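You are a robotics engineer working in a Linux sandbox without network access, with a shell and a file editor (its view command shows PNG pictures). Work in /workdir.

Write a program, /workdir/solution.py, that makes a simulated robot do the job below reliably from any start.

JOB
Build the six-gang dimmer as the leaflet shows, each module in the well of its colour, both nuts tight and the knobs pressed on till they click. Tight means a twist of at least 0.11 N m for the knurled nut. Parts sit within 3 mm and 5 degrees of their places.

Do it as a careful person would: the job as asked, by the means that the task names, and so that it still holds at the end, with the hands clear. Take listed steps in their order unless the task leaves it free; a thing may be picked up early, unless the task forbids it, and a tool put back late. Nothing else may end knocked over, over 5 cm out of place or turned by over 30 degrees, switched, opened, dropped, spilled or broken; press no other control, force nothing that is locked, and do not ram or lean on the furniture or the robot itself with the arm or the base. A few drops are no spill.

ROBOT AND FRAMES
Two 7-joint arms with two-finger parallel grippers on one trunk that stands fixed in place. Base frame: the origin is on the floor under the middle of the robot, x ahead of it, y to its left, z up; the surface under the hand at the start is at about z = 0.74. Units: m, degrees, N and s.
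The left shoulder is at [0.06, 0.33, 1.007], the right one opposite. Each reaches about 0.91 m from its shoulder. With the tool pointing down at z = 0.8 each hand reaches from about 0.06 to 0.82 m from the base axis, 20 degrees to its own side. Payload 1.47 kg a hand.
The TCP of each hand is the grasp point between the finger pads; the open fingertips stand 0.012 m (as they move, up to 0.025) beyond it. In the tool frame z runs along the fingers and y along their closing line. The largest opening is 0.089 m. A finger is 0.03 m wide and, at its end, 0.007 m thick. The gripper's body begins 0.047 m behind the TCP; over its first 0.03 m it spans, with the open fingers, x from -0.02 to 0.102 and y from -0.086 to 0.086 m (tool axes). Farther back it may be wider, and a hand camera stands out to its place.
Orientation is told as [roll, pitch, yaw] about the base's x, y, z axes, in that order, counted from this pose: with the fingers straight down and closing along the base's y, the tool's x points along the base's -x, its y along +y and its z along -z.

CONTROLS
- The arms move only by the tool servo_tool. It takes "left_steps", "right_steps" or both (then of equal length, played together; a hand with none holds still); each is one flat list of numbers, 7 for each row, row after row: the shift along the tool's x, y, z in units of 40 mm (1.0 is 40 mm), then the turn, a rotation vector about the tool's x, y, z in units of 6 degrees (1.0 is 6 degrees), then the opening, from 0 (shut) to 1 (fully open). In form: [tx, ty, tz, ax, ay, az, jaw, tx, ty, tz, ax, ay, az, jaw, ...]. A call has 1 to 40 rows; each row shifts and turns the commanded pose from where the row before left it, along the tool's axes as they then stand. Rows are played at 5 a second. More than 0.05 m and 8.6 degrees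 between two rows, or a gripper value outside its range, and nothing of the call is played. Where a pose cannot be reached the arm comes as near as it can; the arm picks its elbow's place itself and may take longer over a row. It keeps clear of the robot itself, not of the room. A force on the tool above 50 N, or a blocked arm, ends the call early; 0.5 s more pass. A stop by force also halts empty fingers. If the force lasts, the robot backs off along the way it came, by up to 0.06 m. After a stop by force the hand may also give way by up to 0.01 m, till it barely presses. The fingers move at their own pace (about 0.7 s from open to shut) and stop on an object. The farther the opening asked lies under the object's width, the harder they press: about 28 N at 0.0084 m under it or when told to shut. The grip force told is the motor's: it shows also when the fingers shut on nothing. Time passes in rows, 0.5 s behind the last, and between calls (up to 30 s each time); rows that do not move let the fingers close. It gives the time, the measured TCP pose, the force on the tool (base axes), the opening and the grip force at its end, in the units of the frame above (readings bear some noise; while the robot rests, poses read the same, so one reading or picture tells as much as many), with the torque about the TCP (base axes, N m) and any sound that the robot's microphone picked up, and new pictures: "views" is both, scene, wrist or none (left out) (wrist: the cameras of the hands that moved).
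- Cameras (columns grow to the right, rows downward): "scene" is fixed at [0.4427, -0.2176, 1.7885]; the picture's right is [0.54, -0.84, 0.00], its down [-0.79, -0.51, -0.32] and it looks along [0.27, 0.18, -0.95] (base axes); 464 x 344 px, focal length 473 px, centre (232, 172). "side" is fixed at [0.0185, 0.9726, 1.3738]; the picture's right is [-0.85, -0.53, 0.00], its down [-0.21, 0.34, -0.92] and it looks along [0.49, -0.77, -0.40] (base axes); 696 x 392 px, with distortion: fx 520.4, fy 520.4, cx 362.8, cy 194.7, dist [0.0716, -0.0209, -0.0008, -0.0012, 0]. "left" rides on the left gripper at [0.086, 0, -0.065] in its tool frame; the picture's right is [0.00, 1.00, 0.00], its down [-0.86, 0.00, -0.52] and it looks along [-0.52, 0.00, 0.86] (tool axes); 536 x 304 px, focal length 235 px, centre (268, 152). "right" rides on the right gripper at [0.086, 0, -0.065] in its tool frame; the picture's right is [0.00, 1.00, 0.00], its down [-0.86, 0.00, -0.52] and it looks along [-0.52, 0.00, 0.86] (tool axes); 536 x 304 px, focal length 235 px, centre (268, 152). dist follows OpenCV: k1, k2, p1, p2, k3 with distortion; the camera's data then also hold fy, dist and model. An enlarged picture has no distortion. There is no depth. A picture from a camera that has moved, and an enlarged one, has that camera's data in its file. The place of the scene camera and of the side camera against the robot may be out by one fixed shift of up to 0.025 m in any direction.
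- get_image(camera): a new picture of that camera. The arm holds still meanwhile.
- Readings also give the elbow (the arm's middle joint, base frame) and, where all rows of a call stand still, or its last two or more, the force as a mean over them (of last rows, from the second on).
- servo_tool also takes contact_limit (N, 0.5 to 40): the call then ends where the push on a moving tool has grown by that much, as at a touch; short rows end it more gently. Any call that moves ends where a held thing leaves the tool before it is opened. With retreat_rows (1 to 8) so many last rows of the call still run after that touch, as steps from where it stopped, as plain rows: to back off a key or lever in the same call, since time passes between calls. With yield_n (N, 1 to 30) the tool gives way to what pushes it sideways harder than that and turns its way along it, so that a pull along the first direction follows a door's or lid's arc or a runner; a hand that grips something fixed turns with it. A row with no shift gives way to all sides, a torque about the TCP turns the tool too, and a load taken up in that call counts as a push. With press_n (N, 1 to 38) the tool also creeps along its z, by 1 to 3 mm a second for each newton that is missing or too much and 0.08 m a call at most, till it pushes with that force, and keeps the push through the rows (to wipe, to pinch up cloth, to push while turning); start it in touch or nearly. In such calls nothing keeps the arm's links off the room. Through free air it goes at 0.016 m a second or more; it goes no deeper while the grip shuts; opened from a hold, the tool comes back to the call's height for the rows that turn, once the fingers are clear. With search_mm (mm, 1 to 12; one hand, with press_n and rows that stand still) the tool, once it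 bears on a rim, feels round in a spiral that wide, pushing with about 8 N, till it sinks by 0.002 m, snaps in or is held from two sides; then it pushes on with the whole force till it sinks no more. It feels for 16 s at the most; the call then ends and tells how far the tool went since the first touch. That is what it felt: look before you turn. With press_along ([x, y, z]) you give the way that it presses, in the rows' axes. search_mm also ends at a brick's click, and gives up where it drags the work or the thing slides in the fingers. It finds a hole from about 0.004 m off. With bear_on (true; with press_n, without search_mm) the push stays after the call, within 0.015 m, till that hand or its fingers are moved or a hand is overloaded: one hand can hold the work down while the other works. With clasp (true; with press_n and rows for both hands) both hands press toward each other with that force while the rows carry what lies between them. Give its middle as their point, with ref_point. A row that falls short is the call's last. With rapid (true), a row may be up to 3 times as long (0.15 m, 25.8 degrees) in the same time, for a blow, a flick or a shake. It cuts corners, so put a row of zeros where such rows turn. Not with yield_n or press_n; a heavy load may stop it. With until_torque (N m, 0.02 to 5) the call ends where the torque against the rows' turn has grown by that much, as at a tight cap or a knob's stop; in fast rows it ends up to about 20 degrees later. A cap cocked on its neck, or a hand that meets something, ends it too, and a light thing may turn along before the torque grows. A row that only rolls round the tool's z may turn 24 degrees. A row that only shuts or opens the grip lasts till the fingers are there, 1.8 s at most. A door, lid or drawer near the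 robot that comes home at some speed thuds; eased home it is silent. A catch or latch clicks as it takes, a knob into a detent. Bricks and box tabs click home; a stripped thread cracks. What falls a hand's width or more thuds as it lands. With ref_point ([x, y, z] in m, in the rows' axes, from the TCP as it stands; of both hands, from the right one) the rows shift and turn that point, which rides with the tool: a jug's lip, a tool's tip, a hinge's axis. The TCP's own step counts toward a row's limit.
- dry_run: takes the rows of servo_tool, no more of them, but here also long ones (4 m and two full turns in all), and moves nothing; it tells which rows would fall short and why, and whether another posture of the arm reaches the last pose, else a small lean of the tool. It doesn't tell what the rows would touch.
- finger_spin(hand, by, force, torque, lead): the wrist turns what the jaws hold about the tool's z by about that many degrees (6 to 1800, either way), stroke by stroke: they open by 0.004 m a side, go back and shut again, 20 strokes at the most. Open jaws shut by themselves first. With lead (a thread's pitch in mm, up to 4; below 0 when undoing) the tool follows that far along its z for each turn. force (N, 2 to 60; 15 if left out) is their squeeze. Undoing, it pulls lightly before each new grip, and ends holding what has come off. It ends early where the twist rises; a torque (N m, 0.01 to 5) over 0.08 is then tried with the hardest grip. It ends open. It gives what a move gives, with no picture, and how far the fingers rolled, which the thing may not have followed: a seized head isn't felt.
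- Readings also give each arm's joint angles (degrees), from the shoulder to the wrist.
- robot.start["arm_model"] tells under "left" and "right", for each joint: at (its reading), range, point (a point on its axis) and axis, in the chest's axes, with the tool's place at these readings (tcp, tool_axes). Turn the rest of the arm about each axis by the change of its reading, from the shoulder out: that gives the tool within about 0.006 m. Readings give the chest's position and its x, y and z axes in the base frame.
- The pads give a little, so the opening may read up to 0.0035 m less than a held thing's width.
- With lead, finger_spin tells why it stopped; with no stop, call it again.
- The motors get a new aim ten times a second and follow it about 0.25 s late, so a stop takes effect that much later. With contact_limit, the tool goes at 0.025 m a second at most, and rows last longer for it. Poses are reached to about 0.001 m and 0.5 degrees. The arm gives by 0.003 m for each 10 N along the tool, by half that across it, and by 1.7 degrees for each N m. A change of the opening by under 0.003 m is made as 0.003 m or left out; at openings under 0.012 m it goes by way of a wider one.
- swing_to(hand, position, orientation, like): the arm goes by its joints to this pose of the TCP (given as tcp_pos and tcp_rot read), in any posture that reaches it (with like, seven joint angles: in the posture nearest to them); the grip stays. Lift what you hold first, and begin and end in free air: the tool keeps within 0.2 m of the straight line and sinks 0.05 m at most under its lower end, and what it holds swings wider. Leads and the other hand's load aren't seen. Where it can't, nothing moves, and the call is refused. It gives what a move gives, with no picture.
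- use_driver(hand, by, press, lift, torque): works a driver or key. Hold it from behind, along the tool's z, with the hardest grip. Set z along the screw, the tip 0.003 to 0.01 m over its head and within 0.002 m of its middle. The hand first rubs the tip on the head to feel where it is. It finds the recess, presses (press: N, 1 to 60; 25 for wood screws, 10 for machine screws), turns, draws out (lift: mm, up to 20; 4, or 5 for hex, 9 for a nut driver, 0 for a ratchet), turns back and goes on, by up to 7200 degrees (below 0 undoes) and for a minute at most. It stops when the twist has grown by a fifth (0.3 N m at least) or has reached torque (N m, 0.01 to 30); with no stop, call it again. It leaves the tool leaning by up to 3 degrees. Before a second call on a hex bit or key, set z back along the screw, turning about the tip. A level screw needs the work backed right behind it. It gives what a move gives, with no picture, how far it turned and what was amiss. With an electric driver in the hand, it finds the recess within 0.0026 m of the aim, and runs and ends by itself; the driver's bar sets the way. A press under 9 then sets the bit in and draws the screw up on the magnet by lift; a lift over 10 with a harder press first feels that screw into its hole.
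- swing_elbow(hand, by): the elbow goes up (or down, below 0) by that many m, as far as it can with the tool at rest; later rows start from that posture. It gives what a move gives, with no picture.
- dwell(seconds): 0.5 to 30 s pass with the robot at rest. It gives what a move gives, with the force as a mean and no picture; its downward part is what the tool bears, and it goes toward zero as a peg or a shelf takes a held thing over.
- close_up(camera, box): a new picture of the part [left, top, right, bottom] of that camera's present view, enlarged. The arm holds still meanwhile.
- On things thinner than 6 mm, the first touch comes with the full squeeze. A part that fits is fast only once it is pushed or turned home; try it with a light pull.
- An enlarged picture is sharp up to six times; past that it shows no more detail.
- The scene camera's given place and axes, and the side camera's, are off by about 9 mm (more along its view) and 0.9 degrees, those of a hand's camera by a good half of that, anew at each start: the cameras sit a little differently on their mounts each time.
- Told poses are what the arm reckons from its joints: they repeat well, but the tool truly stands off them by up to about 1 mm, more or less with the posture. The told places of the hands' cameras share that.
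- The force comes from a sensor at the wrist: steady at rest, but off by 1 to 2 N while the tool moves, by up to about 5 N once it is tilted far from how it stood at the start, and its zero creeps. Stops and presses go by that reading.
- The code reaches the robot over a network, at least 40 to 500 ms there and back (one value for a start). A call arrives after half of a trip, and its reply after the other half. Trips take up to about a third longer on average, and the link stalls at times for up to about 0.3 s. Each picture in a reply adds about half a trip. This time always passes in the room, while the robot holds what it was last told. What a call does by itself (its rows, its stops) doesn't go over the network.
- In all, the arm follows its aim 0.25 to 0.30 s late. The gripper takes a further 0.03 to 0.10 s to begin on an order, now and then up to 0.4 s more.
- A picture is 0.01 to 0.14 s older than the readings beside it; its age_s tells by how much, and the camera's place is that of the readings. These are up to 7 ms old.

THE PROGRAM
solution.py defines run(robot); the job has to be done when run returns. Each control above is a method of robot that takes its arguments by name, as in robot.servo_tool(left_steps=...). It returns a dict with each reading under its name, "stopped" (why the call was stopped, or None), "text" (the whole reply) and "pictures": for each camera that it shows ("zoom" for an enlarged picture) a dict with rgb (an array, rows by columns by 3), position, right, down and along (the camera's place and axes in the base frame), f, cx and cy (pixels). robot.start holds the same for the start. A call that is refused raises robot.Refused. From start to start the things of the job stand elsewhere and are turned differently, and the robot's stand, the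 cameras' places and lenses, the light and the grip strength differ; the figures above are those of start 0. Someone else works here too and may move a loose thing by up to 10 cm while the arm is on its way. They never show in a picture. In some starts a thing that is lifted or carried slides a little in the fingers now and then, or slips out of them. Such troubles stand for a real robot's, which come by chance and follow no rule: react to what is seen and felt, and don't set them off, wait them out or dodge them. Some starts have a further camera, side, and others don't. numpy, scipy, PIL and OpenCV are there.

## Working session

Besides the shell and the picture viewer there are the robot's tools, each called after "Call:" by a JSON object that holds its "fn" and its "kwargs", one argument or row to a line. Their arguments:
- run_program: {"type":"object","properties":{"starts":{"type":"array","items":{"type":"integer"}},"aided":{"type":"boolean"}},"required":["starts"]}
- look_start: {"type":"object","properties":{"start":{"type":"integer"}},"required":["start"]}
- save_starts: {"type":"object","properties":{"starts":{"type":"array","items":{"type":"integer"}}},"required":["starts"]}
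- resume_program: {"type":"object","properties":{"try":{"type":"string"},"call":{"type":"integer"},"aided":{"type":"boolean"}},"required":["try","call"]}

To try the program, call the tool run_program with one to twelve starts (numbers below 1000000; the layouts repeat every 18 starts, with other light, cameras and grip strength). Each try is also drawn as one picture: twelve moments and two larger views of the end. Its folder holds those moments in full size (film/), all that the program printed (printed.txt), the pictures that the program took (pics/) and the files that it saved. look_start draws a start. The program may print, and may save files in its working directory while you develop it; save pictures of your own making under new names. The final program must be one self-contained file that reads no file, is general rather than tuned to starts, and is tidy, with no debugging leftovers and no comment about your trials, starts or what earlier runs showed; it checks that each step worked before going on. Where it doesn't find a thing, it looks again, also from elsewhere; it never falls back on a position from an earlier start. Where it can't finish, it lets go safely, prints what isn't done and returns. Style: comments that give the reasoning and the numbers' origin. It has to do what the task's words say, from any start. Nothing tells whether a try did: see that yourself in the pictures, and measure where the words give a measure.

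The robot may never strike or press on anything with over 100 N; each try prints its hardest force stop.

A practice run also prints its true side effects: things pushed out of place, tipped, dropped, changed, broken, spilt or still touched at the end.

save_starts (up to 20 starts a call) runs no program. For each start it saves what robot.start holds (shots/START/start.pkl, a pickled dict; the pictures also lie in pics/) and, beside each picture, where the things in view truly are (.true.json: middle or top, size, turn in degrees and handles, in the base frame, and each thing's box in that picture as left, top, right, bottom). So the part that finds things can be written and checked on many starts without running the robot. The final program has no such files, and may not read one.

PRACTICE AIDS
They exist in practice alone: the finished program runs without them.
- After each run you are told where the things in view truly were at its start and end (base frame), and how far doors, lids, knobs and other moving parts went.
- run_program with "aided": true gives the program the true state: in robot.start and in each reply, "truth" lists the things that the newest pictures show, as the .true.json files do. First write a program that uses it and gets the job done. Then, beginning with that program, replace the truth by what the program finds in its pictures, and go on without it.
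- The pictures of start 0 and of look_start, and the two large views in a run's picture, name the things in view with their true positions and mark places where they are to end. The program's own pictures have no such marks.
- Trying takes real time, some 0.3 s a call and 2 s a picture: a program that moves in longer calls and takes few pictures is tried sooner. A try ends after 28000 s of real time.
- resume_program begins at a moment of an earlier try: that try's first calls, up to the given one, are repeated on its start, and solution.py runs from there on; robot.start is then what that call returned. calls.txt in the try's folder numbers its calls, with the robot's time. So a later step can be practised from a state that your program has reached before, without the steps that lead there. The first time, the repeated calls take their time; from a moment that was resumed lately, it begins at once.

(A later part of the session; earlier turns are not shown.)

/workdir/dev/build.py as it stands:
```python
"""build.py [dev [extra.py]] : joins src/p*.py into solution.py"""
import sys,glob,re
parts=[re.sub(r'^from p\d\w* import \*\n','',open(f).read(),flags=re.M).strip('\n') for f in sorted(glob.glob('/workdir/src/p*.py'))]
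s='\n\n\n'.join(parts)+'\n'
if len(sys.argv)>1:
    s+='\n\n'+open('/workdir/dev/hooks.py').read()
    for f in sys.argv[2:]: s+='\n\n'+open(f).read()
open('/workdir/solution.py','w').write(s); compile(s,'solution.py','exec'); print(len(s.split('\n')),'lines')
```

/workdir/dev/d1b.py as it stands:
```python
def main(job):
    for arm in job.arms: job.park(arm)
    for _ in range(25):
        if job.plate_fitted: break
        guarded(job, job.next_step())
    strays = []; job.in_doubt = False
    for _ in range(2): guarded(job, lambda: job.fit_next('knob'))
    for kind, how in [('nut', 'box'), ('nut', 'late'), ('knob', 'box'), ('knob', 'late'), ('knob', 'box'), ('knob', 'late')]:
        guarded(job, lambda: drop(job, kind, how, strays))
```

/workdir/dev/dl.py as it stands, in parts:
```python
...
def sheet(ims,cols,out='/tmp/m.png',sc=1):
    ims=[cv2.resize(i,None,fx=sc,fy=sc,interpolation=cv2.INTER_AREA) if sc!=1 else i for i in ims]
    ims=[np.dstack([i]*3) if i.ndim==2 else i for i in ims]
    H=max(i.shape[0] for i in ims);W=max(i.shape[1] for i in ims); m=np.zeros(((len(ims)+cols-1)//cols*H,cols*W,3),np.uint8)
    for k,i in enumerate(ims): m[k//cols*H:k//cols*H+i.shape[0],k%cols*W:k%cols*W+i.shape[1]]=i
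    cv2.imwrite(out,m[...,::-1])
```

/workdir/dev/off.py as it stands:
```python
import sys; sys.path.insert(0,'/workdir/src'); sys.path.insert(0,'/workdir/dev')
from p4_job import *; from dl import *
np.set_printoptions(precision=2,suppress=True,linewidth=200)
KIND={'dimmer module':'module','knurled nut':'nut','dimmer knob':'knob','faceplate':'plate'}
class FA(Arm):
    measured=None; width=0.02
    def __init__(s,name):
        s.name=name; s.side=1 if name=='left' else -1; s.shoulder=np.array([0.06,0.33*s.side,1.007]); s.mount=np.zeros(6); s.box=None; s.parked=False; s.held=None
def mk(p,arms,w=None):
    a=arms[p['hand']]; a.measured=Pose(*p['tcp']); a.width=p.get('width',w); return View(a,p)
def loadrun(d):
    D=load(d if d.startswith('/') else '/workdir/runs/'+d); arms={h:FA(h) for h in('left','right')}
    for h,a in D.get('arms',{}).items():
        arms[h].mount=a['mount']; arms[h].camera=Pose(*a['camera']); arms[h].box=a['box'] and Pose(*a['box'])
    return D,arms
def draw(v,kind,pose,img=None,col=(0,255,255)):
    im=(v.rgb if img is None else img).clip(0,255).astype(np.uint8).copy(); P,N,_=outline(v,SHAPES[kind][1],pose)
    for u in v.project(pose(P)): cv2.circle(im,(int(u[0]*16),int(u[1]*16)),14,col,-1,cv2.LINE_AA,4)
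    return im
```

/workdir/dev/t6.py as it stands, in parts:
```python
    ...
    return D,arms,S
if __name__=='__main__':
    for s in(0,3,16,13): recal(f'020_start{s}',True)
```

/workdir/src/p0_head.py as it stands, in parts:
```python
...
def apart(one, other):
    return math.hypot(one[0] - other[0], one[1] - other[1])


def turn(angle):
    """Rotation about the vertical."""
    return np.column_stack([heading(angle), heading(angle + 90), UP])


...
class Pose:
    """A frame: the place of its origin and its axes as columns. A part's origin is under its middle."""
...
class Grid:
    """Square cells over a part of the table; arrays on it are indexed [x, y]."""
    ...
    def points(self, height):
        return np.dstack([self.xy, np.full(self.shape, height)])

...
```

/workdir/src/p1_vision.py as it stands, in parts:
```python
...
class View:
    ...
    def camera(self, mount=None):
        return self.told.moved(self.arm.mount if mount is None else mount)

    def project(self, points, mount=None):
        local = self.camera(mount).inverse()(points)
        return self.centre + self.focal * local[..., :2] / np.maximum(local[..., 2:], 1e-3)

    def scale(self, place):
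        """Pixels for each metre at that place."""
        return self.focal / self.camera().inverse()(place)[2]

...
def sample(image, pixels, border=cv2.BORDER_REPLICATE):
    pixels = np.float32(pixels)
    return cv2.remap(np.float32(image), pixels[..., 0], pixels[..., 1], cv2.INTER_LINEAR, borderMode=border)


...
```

```bash
cd /workdir; grep -B3 "met something" runs/026_start0/log.txt runs/026_start16/log.txt runs/026_start3/log.txt -h | sed -E "s/\[(-?[0-9]+, ){6}-?[0-9]+\] //" | grep -E "take #.*contact|PLAN" | cut -c1-170; grep -h -A4 -B2 "did not find" runs/026_start0/log.txt | cut -c1-170; grep -h -c search_mm runs/026*/log.txt; grep -h "take/see_held FIT" runs/026_start8/log.txt | cut -c1-130; python dev/build.py dev dev/sab.py dev/d1.py dev/d1b.py
```

```text
 437.8  PLAN right nut None [582.9, -108.5] lean 0 w 0.018 facing 0 cost 3.8 clear 7.4 [61.0, 0.0] 0
 444.3 take #267 r servo 17 {'contact_limit': 5} [583.0, -107.5, 792.5] [-0.1, -0.3, -180.0] F [0.3, -0.9, 1.5] w 29.6 ["stopped in row 13 (right hand): the force on the 
 449.0  PLAN right nut None [582.1, -108.8] lean 0 w 0.018 facing 0 cost 6.8 clear 7.7 [61.0, 0.0] 0
 454.5 take #274 r servo 17 {'contact_limit': 5} [581.8, -108.4, 792.5] [-0.1, -0.1, -179.9] F [-0.2, -0.7, 1.4] w 29.6 ["stopped in row 13 (right hand): the force on the
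 459.2  PLAN right nut None [582.1, -108.8] lean 0 w 0.018 facing 0 cost 9.8 clear 7.6 [61.0, 0.0] 0
 464.8 take #281 r servo 17 {'contact_limit': 5} [582.3, -108.9, 792.2] [-0.1, -0.1, -179.9] F [0.3, -0.8, 1.1] w 29.6 ["stopped in row 13 (right hand): the force on the 
 377.8  PLAN right nut None [619.2, -212.5] lean 0 w 0.018 facing 90 cost 4.4 clear 9.4 [61.0, 0.0] 0
 384.2 take #248 r servo 17 {'contact_limit': 5} [620.0, -212.5, 801.9] [0.1, 0.1, -89.8] F [-0.7, -0.3, 1.7] w 29.7 ["stopped in row 11 (right hand): the force on the to
 425.0  PLAN right nut None [619.2, -212.3] lean 0 w 0.018 facing 90 cost 7.4 clear 8.1 [61.0, 0.0] 0
 429.6 take #281 r servo 17 {'contact_limit': 5} [619.9, -212.6, 802.2] [-0.2, 0.1, -90.1] F [-0.3, -0.2, 1.2] w 29.7 ["stopped in row 11 (right hand): the force on the t
 434.0  PLAN right nut None [619.2, -212.3] lean 0 w 0.018 facing 75 cost 10.4 clear 6.7 [61.0, 0.0] 0
 439.3 take #288 r servo 17 {'contact_limit': 5} [620.2, -212.4, 791.2] [-0.1, -0.1, -104.9] F [-0.6, -0.3, 1.1] w 30.0 ["stopped in row 13 (right hand): the force on the
 397.7  PLAN left knob None [526.1, -111.0] lean 0 w 0.024 facing 30 cost 6.6 clear 2.5 [-35.6, 30.0] 180
 405.2 take #224 l servo 17 {'contact_limit': 5} [525.8, -111.6, 791.6] [-0.1, -0.2, -150.1] F [-0.5, 0.2, 0.9] w 36.4 ["stopped in row 14 (left hand): the force on the t
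 567.3 take #351 r servo 17 {'contact_limit': 5} [658.2, -239.8, 768.2] [-0.3, 0.2, -165.1] F [0.2, -0.4, 0.0] w 35.6 [-2, 41, 12, 94, -11, 46, 0] 
 568.8 take #352 r servo 2  [659.2, -239.8, 769.0] [-0.1, -0.3, -165.1] F [0.2, -0.5, 0.0] w 13.7 [-2, 41, 12, 93, -11, 47, 0] 
 568.8 take SETBACK the fingers did not find the knob
 570.1 let_go/release #353 r servo 2  [659.2, -239.8, 769.0] [-0.1, -0.3, -165.1] F [0.3, -0.6, 0.1] w 20.8 [-2, 41, 12, 93, -11, 47, 0] 
 572.4 release/rise #354 r servo 8  [658.9, -239.5, 831.2] [-0.1, -0.1, -165.1] F [0.3, -0.4, -0.1] w 20.8 [-4, 35, 15, 92, -11, 54, 0] 
 572.4  PARTS [('n', 582.0, -109.0), ('k', 550.0, 212.0), ('k', 720.0, 290.0), ('k', 792.0, 38.0), ('k', 814.0, 352.0), ('mr', 740.0, -180.0), ('mr', 626.0, -115.0), ('k'
 572.4  PLAN right knob None [550.0, 212.0] lean 10 w 0.024 facing 45 cost 1.1 clear 27.7 [35.6, 30.0] 0
0
0
0
1
 118.6 take/see_held FIT 26 module q 0.97 [693.7, -9.4, 740.0] yaw -24.7 d [0.2, 0.2, 0.0] [0.0, 0.0, 0.0]
 150.3 take/see_held FIT 30 module q 0.96 [622.0, -145.3, 740.0] yaw 5.1 d [0.5, 0.2, 0.0] [0.0, 0.0, 0.0]
 184.2 take/see_held FIT 35 module q 0.96 [769.5, 154.5, 740.0] yaw -53.4 d [0.7, 0.3, -0.0] [0.0, 0.0, 0.0]
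 217.2 take/see_held FIT 43 module q 0.94 [722.9, 60.8, 740.0] yaw -34.5 d [0.3, 0.6, 0.0] [0.0, 0.0, 0.0]
 259.0 take/see_held FIT 51 module q 0.90 [518.1, 109.6, 740.0] yaw 26.6 d [0.6, 0.0, 0.0] [0.0, 0.0, 0.0]
 285.7 take/see_held FIT 55 module q 0.95 [499.5, 98.7, 740.0] yaw 112.0 d [0.4, 0.3, 0.0] [0.0, 0.0, 0.0]
 324.8 take/see_held FIT 63 module q 0.00 [902.1, -219.8, 740.0] yaw 13.6 d [0.0, 0.0, 0.0] [0.0, 0.0, 0.0]
 368.1 take/see_held FIT 71 nut q 0.65 [717.0, 121.4, 740.0] yaw 15.1 d [-0.9, -0.0, 0.0] [0.0, 0.0, 0.0]
 411.6 take/see_held FIT 79 nut q 0.95 [808.1, -41.7, 740.0] yaw -30.0 d [-0.3, 0.6, 0.0] [0.0, 0.0, 0.0]
 450.1 take/see_held FIT 87 knob q 0.93 [575.1, -18.8, 740.0] yaw -30.0 d [0.3, 0.1, -0.0] [0.0, 0.0, 0.0]
 491.1 take/see_held FIT 95 knob q 0.85 [654.4, -349.5, 740.0] yaw -0.1 d [-0.1, -0.3, 0.0] [0.0, 0.0, 0.0]
 525.6 take/see_held FIT 103 knob q 0.92 [712.6, -274.4, 740.0] yaw 0.2 d [0.2, 0.0, 0.0] [0.0, 0.0, 0.0]
1519 lines
```

Call:
{"fn": "run_program", "kwargs": {
  "starts": [6,11,12,2],
  "aided": true
}}

```text
start 6: the program ran to its end; ended at 718 s after 432 calls; force stops 0; side effects: none; picture: runs/027_start6/film.png
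truly, at the start (base frame, m): dimmer module middle [0.91, -0.296, 0.762], turned 158.0 degrees; dimmer module middle [0.778, 0.046, 0.762], turned 163.0 degrees; dimmer module middle [0.535, -0.427, 0.762], turned -5.0 degrees; dimmer module middle [0.426, -0.026, 0.762], turned 11.0 degrees; dimmer module middle [0.562, -0.125, 0.762], turned -22.0 degrees; dimmer module middle [0.644, -0.31, 0.762], turned 33.0 degrees; faceplate middle [0.582, 0.284, 0.775], turned -126.0 degrees; knurled nut middle [0.855, -0.338, 0.747], turned -20.0 degrees; knurled nut middle [0.669, -0.426, 0.747], turned -145.0 degrees; dimmer knob middle [0.625, -0.136, 0.748], turned 21.0 degrees; dimmer knob middle [0.623, -0.211, 0.748], turned -120.0 degrees; dimmer knob middle [0.729, -0.431, 0.748], turned 175.0 degrees; dimmer knob middle [0.751, 0.186, 0.748], turned -13.0 degrees; dimmer knob middle [0.711, 0.367, 0.748], turned 42.0 degrees; dimmer knob middle [0.632, 0.17, 0.748], turned -12.0 degrees; plate rest middle [0.582, 0.284, 0.758], turned -126.0 degrees
truly, at the end (base frame, m): dimmer module middle [0.64, -0.015, 0.766], turned -90.0 degrees; dimmer module middle [0.64, 0.02, 0.766], turned 90.0 degrees; dimmer module middle [0.64, 0.056, 0.766], turned 90.0 degrees; dimmer module middle [0.58, -0.016, 0.766], turned -90.0 degrees; dimmer module middle [0.58, 0.02, 0.766], turned -90.0 degrees; dimmer module middle [0.58, 0.056, 0.766], turned 90.0 degrees; faceplate middle [0.61, 0.02, 0.773], turned -90.0 degrees; knurled nut middle [0.674, -0.364, 0.749], turned 6.0 degrees; knurled nut middle [0.622, -0.019, 0.783], turned -56.0 degrees; dimmer knob middle [0.58, 0.02, 0.786], turned 96.0 degrees; dimmer knob middle [0.58, 0.056, 0.786], turned -46.0 degrees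; dimmer knob middle [0.595, -0.076, 0.749], turned -68.0 degrees; dimmer knob middle [0.675, -0.001, 0.784], turned -54.0 degrees; dimmer knob middle [0.667, 0.111, 0.752], turned 3.0 degrees; dimmer knob middle [0.58, -0.015, 0.787], turned -85.0 degrees; plate rest middle [0.582, 0.284, 0.758], turned -126.0 degrees
451 nut [0.622, -0.019, 0.783] tilt 0 from [0.61 0.08 0.81]
498 nut [0.674, -0.364, 0.749] tilt 86 from [ 0.68 -0.34  0.81]
530 knob [0.595, -0.076, 0.749] tilt 7 from [ 0.58 -0.02  0.82]
590 knob [0.58, -0.015, 0.787] tilt 0 from [ 0.58 -0.02  0.79]
635 knob [0.667, 0.111, 0.752] tilt 87 from [0.65 0.02 0.81]
690 knob [0.675, -0.001, 0.784] tilt 180 from [ 0.64 -0.02  0.81]
t=718 cpu=29 pics=136

start 11: the program ran to its end; ended at 749 s after 431 calls; force stops 0; side effects: none; picture: runs/027_start11/film.png
truly, at the start (base frame, m): dimmer module middle [0.549, 0.029, 0.762], turned -61.0 degrees; dimmer module middle [0.641, -0.296, 0.762], turned 103.0 degrees; dimmer module middle [0.708, -0.179, 0.762], turned 97.0 degrees; dimmer module middle [0.713, -0.511, 0.762], turned -12.0 degrees; dimmer module middle [0.746, -0.27, 0.762], turned -32.0 degrees; dimmer module middle [0.728, 0.103, 0.762], turned 134.0 degrees; faceplate middle [0.529, 0.19, 0.775], turned -75.0 degrees; knurled nut middle [0.678, -0.235, 0.747], turned -136.0 degrees; knurled nut middle [0.629, -0.451, 0.747], turned 101.0 degrees; dimmer knob middle [0.818, -0.183, 0.748], turned 44.0 degrees; dimmer knob middle [0.625, -0.212, 0.748], turned 49.0 degrees; dimmer knob middle [0.794, -0.113, 0.748], turned -114.0 degrees; dimmer knob middle [0.702, -0.118, 0.748], turned -32.0 degrees; dimmer knob middle [0.656, 0.202, 0.748], turned -90.0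 degrees; dimmer knob middle [0.631, 0.145, 0.748], turned -153.0 degrees; plate rest middle [0.529, 0.19, 0.758], turned -75.0 degrees
truly, at the end (base frame, m): dimmer module middle [0.69, -0.065, 0.766], turned -89.0 degrees; dimmer module middle [0.69, -0.029, 0.766], turned -90.0 degrees; dimmer module middle [0.69, 0.005, 0.766], turned 90.0 degrees; dimmer module middle [0.63, -0.065, 0.766], turned 90.0 degrees; dimmer module middle [0.63, -0.03, 0.766], turned 90.0 degrees; dimmer module middle [0.63, 0.006, 0.766], turned 90.0 degrees; faceplate middle [0.66, -0.03, 0.773], turned -90.0 degrees; knurled nut middle [0.66, 0.016, 0.783], turned -55.0 degrees; knurled nut middle [0.659, -0.078, 0.785], turned -175.0 degrees; dimmer knob middle [0.69, 0.005, 0.787], turned 103.0 degrees; dimmer knob middle [0.63, -0.092, 0.784], turned 109.0 degrees; dimmer knob middle [0.781, -0.064, 0.748], turned -108.0 degrees; dimmer knob middle [0.63, -0.065, 0.787], turned 45.0 degrees; dimmer knob middle [0.63, -0.03, 0.786], turned -165.0 degrees; dimmer knob middle [0.63, 0.006, 0.786], turned 132.0 degrees; leaflet middle [0.996, -0.017, 0.873], turned -88.0 degrees
486 nut [0.659, -0.078, 0.785] tilt 86 from [ 0.66 -0.07  0.8 ]
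535 nut [0.66, 0.016, 0.783] tilt 0 from [0.66 0.02 0.8 ]
589 knob [0.63, -0.092, 0.784] tilt 0 from [ 0.63 -0.06  0.81]
641 knob [0.63, -0.065, 0.787] tilt 0 from [ 0.63 -0.06  0.8 ]
694 knob [0.781, -0.064, 0.748] tilt 180 from [ 0.72 -0.02  0.82]
728 knob [0.69, 0.005, 0.787] tilt 0 from [0.69 0.01 0.82]
t=749 cpu=29 pics=137

start 12: the program ran to its end; ended at 702 s after 421 calls; force stops 0; side effects: none; picture: runs/027_start12/film.png
truly, at the start (base frame, m): dimmer module middle [0.513, -0.053, 0.762], turned 95.0 degrees; dimmer module middle [0.581, -0.339, 0.762], turned 16.0 degrees; dimmer module middle [0.63, -0.168, 0.762], turned 159.0 degrees; dimmer module middle [0.823, -0.183, 0.762], turned 178.0 degrees; dimmer module middle [0.633, -0.451, 0.762], turned 88.0 degrees; dimmer module middle [0.804, -0.086, 0.762], turned -134.0 degrees; faceplate middle [0.546, 0.191, 0.775], turned -78.0 degrees; knurled nut middle [0.76, -0.457, 0.747], turned -147.0 degrees; knurled nut middle [0.544, -0.097, 0.747], turned -147.0 degrees; dimmer knob middle [0.543, 0.044, 0.748], turned 104.0 degrees; dimmer knob middle [0.735, -0.193, 0.748], turned -87.0 degrees; dimmer knob middle [0.528, -0.381, 0.748], turned -6.0 degrees; dimmer knob middle [0.668, 0.134, 0.748], turned -104.0 degrees; dimmer knob middle [0.798, 0.206, 0.748], turned -58.0 degrees; dimmer knob middle [0.756, 0.154, 0.748], turned -139.0 degrees; plate rest middle [0.546, 0.191, 0.758], turned -78.0 degrees
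truly, at the end (base frame, m): dimmer module middle [0.63, 0.005, 0.766], turned 90.0 degrees; dimmer module middle [0.63, -0.03, 0.766], turned 90.0 degrees; dimmer module middle [0.63, -0.065, 0.766], turned -89.0 degrees; dimmer module middle [0.69, 0.006, 0.766], turned -90.0 degrees; dimmer module middle [0.69, -0.03, 0.766], turned -89.0 degrees; dimmer module middle [0.69, -0.065, 0.766], turned -89.0 degrees; faceplate middle [0.66, -0.03, 0.773], turned -90.0 degrees; knurled nut middle [0.66, -0.076, 0.783], turned -38.0 degrees; knurled nut middle [0.581, -0.056, 0.783], turned -164.0 degrees; dimmer knob middle [0.63, -0.03, 0.786], turned 46.0 degrees; dimmer knob middle [0.636, -0.102, 0.784], turned -11.0 degrees; dimmer knob middle [0.611, -0.112, 0.748], turned 72.0 degrees; dimmer knob middle [0.63, 0.005, 0.786], turned -178.0 degrees; dimmer knob middle [0.725, 0.044, 0.784], turned -112.0 degrees; dimmer knob middle [0.631, -0.065, 0.787], turned 148.0 degrees; plate rest middle [0.546, 0.191, 0.758], turned -78.0 degrees
429 nut [0.581, -0.056, 0.783] tilt 0 from [ 0.61 -0.02  0.81]
482 nut [0.66, -0.076, 0.783] tilt 0 from [ 0.66 -0.08  0.8 ]
525 knob [0.645, -0.195, 0.748] tilt 0 from [ 0.63 -0.07  0.82]
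550 knob [0.611, -0.112, 0.748] tilt 0 from [ 0.63 -0.07  0.81]
573 knob [0.636, -0.102, 0.784] tilt 0 from [ 0.63 -0.07  0.81]
629 knob [0.631, -0.065, 0.787] tilt 0 from [ 0.63 -0.07  0.79]
674 knob [0.725, 0.044, 0.784] tilt 0 from [ 0.69 -0.04  0.82]
t=702 cpu=29 pics=133

start 2: the program ran to its end; ended at 813 s after 403 calls; force stops 0; side effects: none; picture: runs/027_start2/film.png
truly, at the start (base frame, m): dimmer module middle [0.463, -0.088, 0.762], turned -123.0 degrees; dimmer module middle [0.684, -0.334, 0.762], turned -167.0 degrees; dimmer module middle [0.758, -0.25, 0.762], turned -60.0 degrees; dimmer module middle [0.618, 0.038, 0.762], turned 62.0 degrees; dimmer module middle [0.554, 0.007, 0.762], turned -20.0 degrees; dimmer module middle [0.912, -0.525, 0.762], turned -158.0 degrees; faceplate middle [0.692, 0.184, 0.775], turned -108.0 degrees; knurled nut middle [0.624, -0.196, 0.747], turned 76.0 degrees; knurled nut middle [0.805, -0.055, 0.747], turned 78.0 degrees; dimmer knob middle [0.733, -0.434, 0.748], turned -132.0 degrees; dimmer knob middle [0.532, -0.329, 0.748], turned -11.0 degrees; dimmer knob middle [0.513, -0.379, 0.748], turned -46.0 degrees; dimmer knob middle [0.76, -0.167, 0.748], turned 0.0 degrees; dimmer knob middle [0.796, -0.004, 0.748], turned -149.0 degrees; dimmer knob middle [0.529, 0.172, 0.748], turned 12.0 degrees; plate rest middle [0.692, 0.184, 0.758], turned -108.0 degrees
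truly, at the end (base frame, m): dimmer module middle [0.63, -0.044, 0.766], turned -90.0 degrees; dimmer module middle [0.69, -0.079, 0.766], turned -90.0 degrees; dimmer module middle [0.69, -0.044, 0.766], turned 90.0 degrees; dimmer module middle [0.63, -0.115, 0.766], turned 90.0 degrees; dimmer module middle [0.63, -0.079, 0.766], turned -90.0 degrees; dimmer module middle [0.69, -0.115, 0.766], turned -90.0 degrees; faceplate middle [0.66, -0.079, 0.773], turned -90.0 degrees; knurled nut middle [0.609, -0.197, 0.749], turned 99.0 degrees; knurled nut middle [0.627, -0.243, 0.747], turned 94.0 degrees; dimmer knob middle [0.642, -0.227, 0.748], turned 10.0 degrees; dimmer knob middle [0.63, -0.044, 0.786], turned 79.0 degrees; dimmer knob middle [0.69, -0.079, 0.787], turned 56.0 degrees; dimmer knob middle [0.63, -0.079, 0.786], turned 71.0 degrees; dimmer knob middle [0.533, 0.026, 0.752], turned -178.0 degrees; dimmer knob middle [0.637, 0.031, 0.748], turned -45.0 degrees; plate rest middle [0.692, 0.184, 0.758], turned -108.0 degrees
550 nut [0.609, -0.197, 0.749] tilt 86 from [ 0.64 -0.09  0.81]
606 nut [0.627, -0.243, 0.747] tilt 180 from [ 0.68 -0.24  0.81]
649 knob [0.637, 0.031, 0.748] tilt 180 from [ 0.69 -0.08  0.81]
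697 knob [0.69, -0.079, 0.787] tilt 0 from [ 0.69 -0.08  0.8 ]
752 knob [0.642, -0.227, 0.748] tilt 180 from [ 0.63 -0.11  0.81]
799 knob [0.533, 0.026, 0.752] tilt 87 from [0.56 0.06 0.81]
t=812 cpu=29 pics=123
```

```bash
cd /workdir/dev; cat > ds.py <<'EOF'
from off import *
import glob,pickle,os
def dataset():
    S=[]
    for d in sorted(glob.glob('/workdir/runs/02[67]*')):
        D,arms=loadrun(d); P=D['pics']
        for i,p in enumerate(P):
            if 'stray' in p:
                s=dict(p['stray'],run=d[-11:].strip('/'),i=i,views=[mk(q,arms) for q in P[i:i+4]],box=arms[p['hand']].box); s['c']=np.array(s['truth']['centre']); s['tilt']=s['truth']['tilt']; S.append(s)
    return S
def crop(v,c,r=0.028,n=150,img=None):
    u=v.project(c); k=r*v.scale(c)*2/n
    M=np.float32([[k,0,u[0]-k*n/2],[0,k,u[1]-k*n/2]]); return cv2.warpAffine(np.uint8((v.rgb if img is None else img).clip(0,255)),M,(n,n),flags=cv2.WARP_INVERSE_MAP|cv2.INTER_LINEAR)
if __name__=='__main__':
    S=[s for s in dataset() if s['radius']<0.05 and s['kind']==sys.argv[1]]; print(len(S)); ims=[]
    for k,s in enumerate(S[int(sys.argv[2]):int(sys.argv[3])]):
        row=[crop(v,s['c'],0.036 if s['kind']=='module' else 0.022,112) for v in s['views']]; cv2.putText(row[0],'%d t%d'%(k+int(sys.argv[2]),s['tilt']),(2,12),0,0.45,(255,255,0),1); ims.append(np.hstack(row+[np.zeros((112,6,3),np.uint8)]))
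    sheet(ims,3)
EOF
python ds.py knob 0 27
```

```text
26
```

View /tmp/m.png

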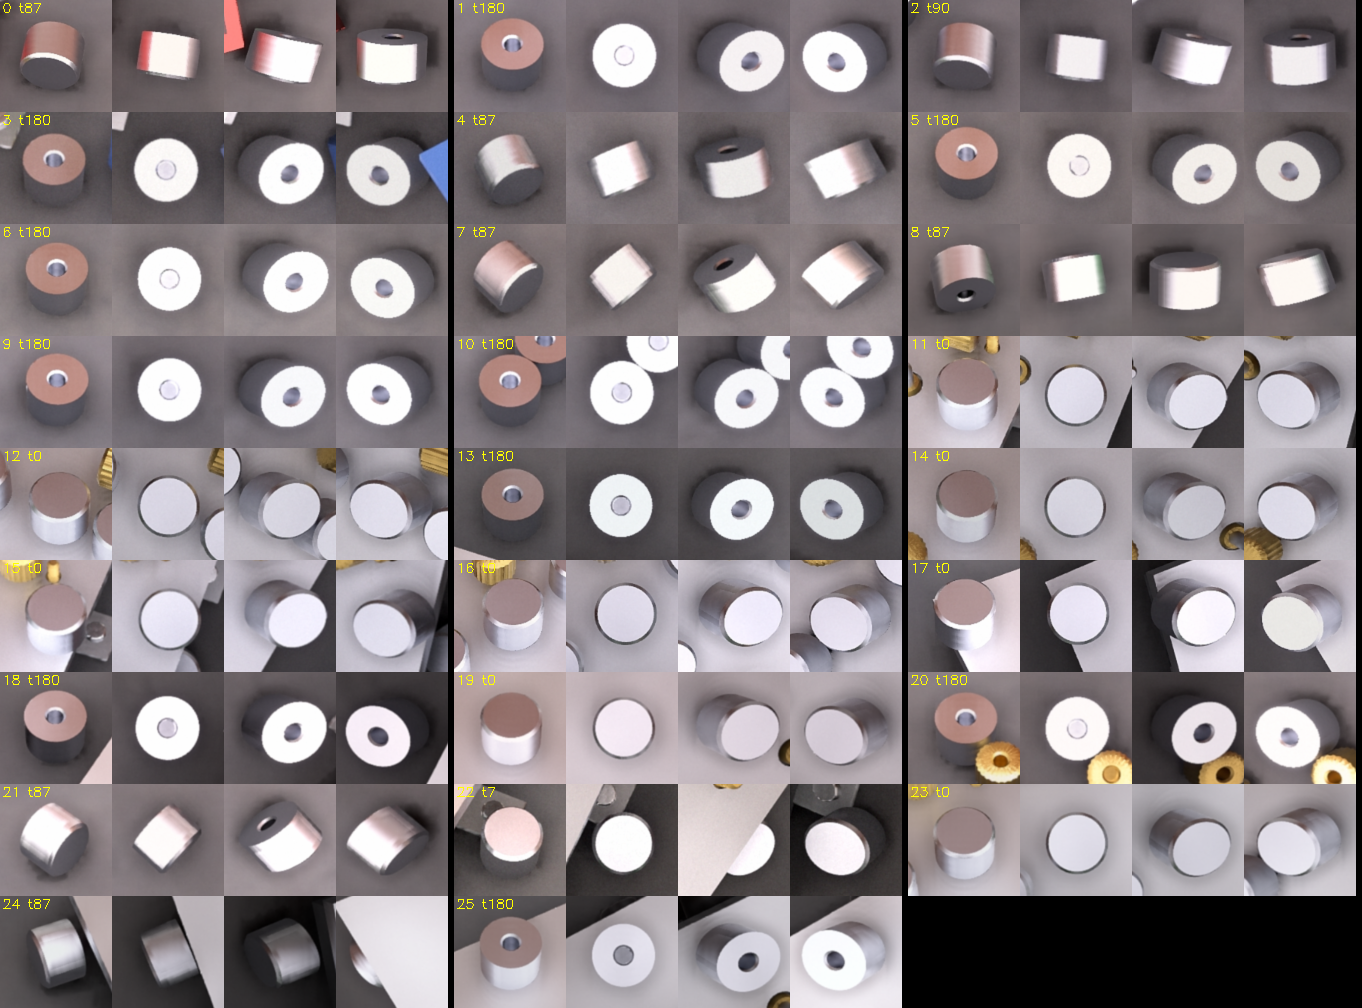

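```bash
cd /workdir/dev; python ds.py nut 0 15; cp /tmp/m.png /tmp/a.png; python ds.py module 0 15; python -c "
import cv2,numpy as np
a=cv2.imread('/tmp/a.png');b=cv2.imread('/tmp/m.png');cv2.imwrite('/tmp/m.png',np.vstack([a,b]))"
```

```text
13
15
```

View /tmp/m.png

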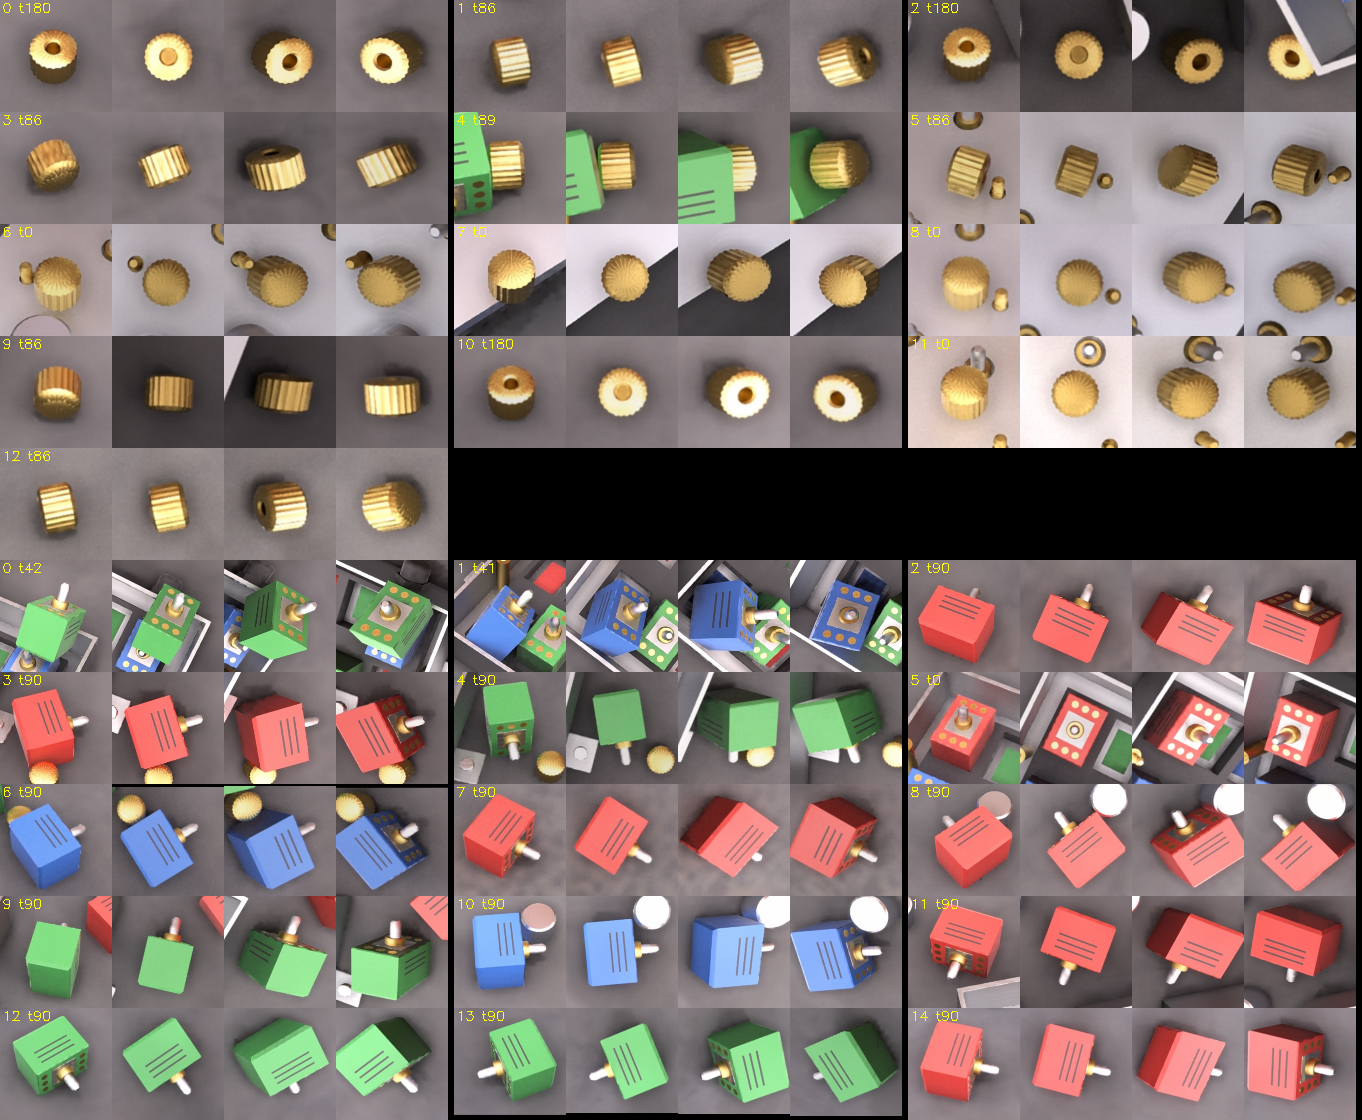

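```bash
cd /workdir/dev; python - <<'EOF'
from off import *
D,arms=loadrun('025_start17'); ims=[]
T=[t for t in D['truth'] if 'rest' in t['name']][0]; print(T)
rest=Pose((*T['centre'][:2],0.776),turn(T['yaw']))
g=Grid((-0.08,-0.08),(0.08,0.08),0.0005)
for i,p in enumerate(D['pics']):
    if 160<=i<=190 and 'survey' in p['tag']:
        v=mk(p,arms)
        if apart(v.camera().place,rest.place)<0.15:
            im=sample(v.rgb,v.project(rest(g.points(0)))).clip(0,255).astype(np.uint8).copy()
            for k in range(0,321,40): im[k,::4]=(0,255,255); im[::4,k]=(0,255,255)
            ims.append(im)
sheet(ims[:4],4)
EOF
```

```text
Traceback (most recent call last):
  File "<stdin>", line 3, in <module>
IndexError: list index out of range
```

View /tmp/m.png

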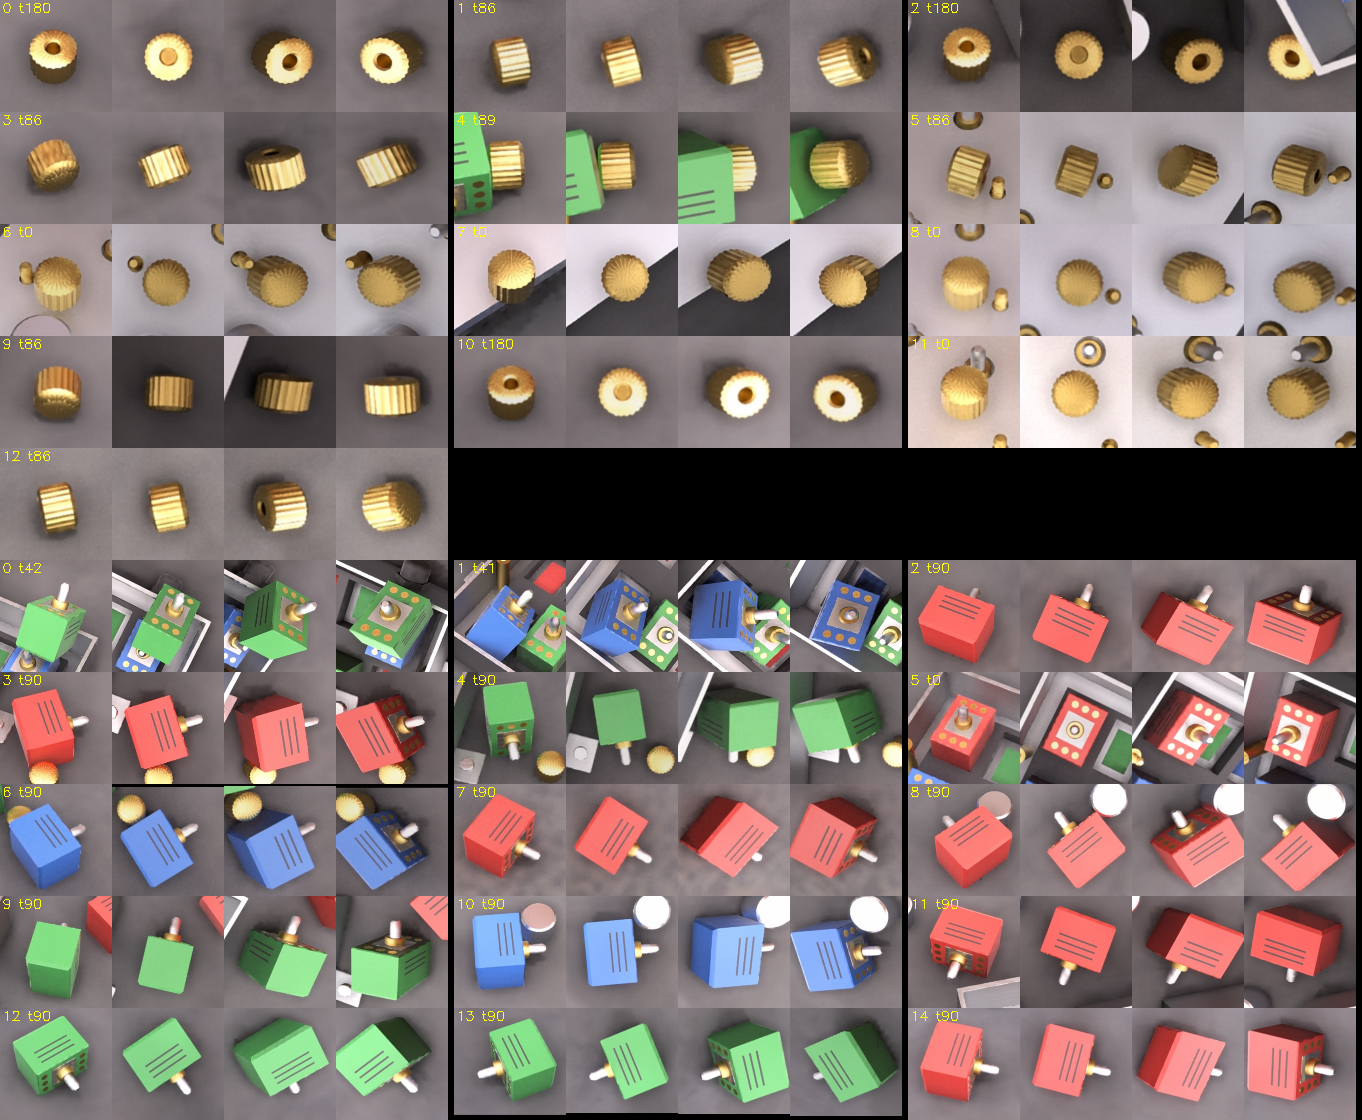

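```bash
cd /workdir/dev; python - <<'EOF'
from off import *
ims=[]
for r in ('025_start9','025_start17'):
    D,arms=loadrun(r)
    T=[t for p in D['pics'] for t in p['truth'] if 'rest' in t['name']][-1]; print(T)
    rest=Pose((*T['centre'][:2],0.776),turn(T['yaw']))
    g=Grid((-0.08,-0.08),(0.08,0.08),0.0005); L=[]
    for i,p in enumerate(D['pics']):
        if p['time']>950 and 'survey' in p['tag']:
            v=mk(p,arms); im=sample(v.rgb,v.project(rest(g.points(0)))).clip(0,255).astype(np.uint8).copy()
            for k in range(0,321,40): im[k,::4]=(0,255,255); im[::4,k]=(0,255,255)
            L.append((apart(v.camera().place-(0.04,0,0),rest.place),im))
    L.sort(key=lambda t:t[0]); ims+=[L[0][1],L[1][1]]
sheet(ims[:4],4)
EOF
```

```text
Traceback (most recent call last):
  File "<stdin>", line 5, in <module>
TypeError: 'NoneType' object is not iterable
```

```bash
cd /workdir/dev; python - <<'EOF'
from off import *
ims=[]
for r in ('025_start9','025_start17'):
    D,arms=loadrun(r)
    T=[t for p in D['pics'] for t in p['truth'] or [] if 'rest' in t['name']][-1]; print(T)
    rest=Pose((*T['centre'][:2],0.776),turn(T['yaw']))
    g=Grid((-0.08,-0.08),(0.08,0.08),0.0005); L=[]
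    for i,p in enumerate(D['pics']):
        if p['time']>950 and 'survey' in p['tag']:
            v=mk(p,arms); im=sample(v.rgb,v.project(rest(g.points(0)))).clip(0,255).astype(np.uint8).copy()
            for k in range(0,321,40): im[k,::4]=(0,255,255); im[::4,k]=(0,255,255)
            L.append((apart(v.camera().place-(0.04,0,0),rest.place),im))
    L.sort(key=lambda t:t[0]); ims+=[L[0][1],L[1][1]]
sheet(ims[:4],4)
EOF
```

```text
{'name': 'plate rest', 'centre': [0.576, 0.319, 0.758], 'size': [0.114, 0.1, 0.036], 'yaw': -112.0, 'tilt': 0, 'foot_top_z': [0.74, 0.776]}
{'name': 'plate rest', 'centre': [0.596, 0.353, 0.758], 'size': [0.114, 0.1, 0.036], 'yaw': -119.0, 'tilt': 0, 'foot_top_z': [0.74, 0.776]}
```

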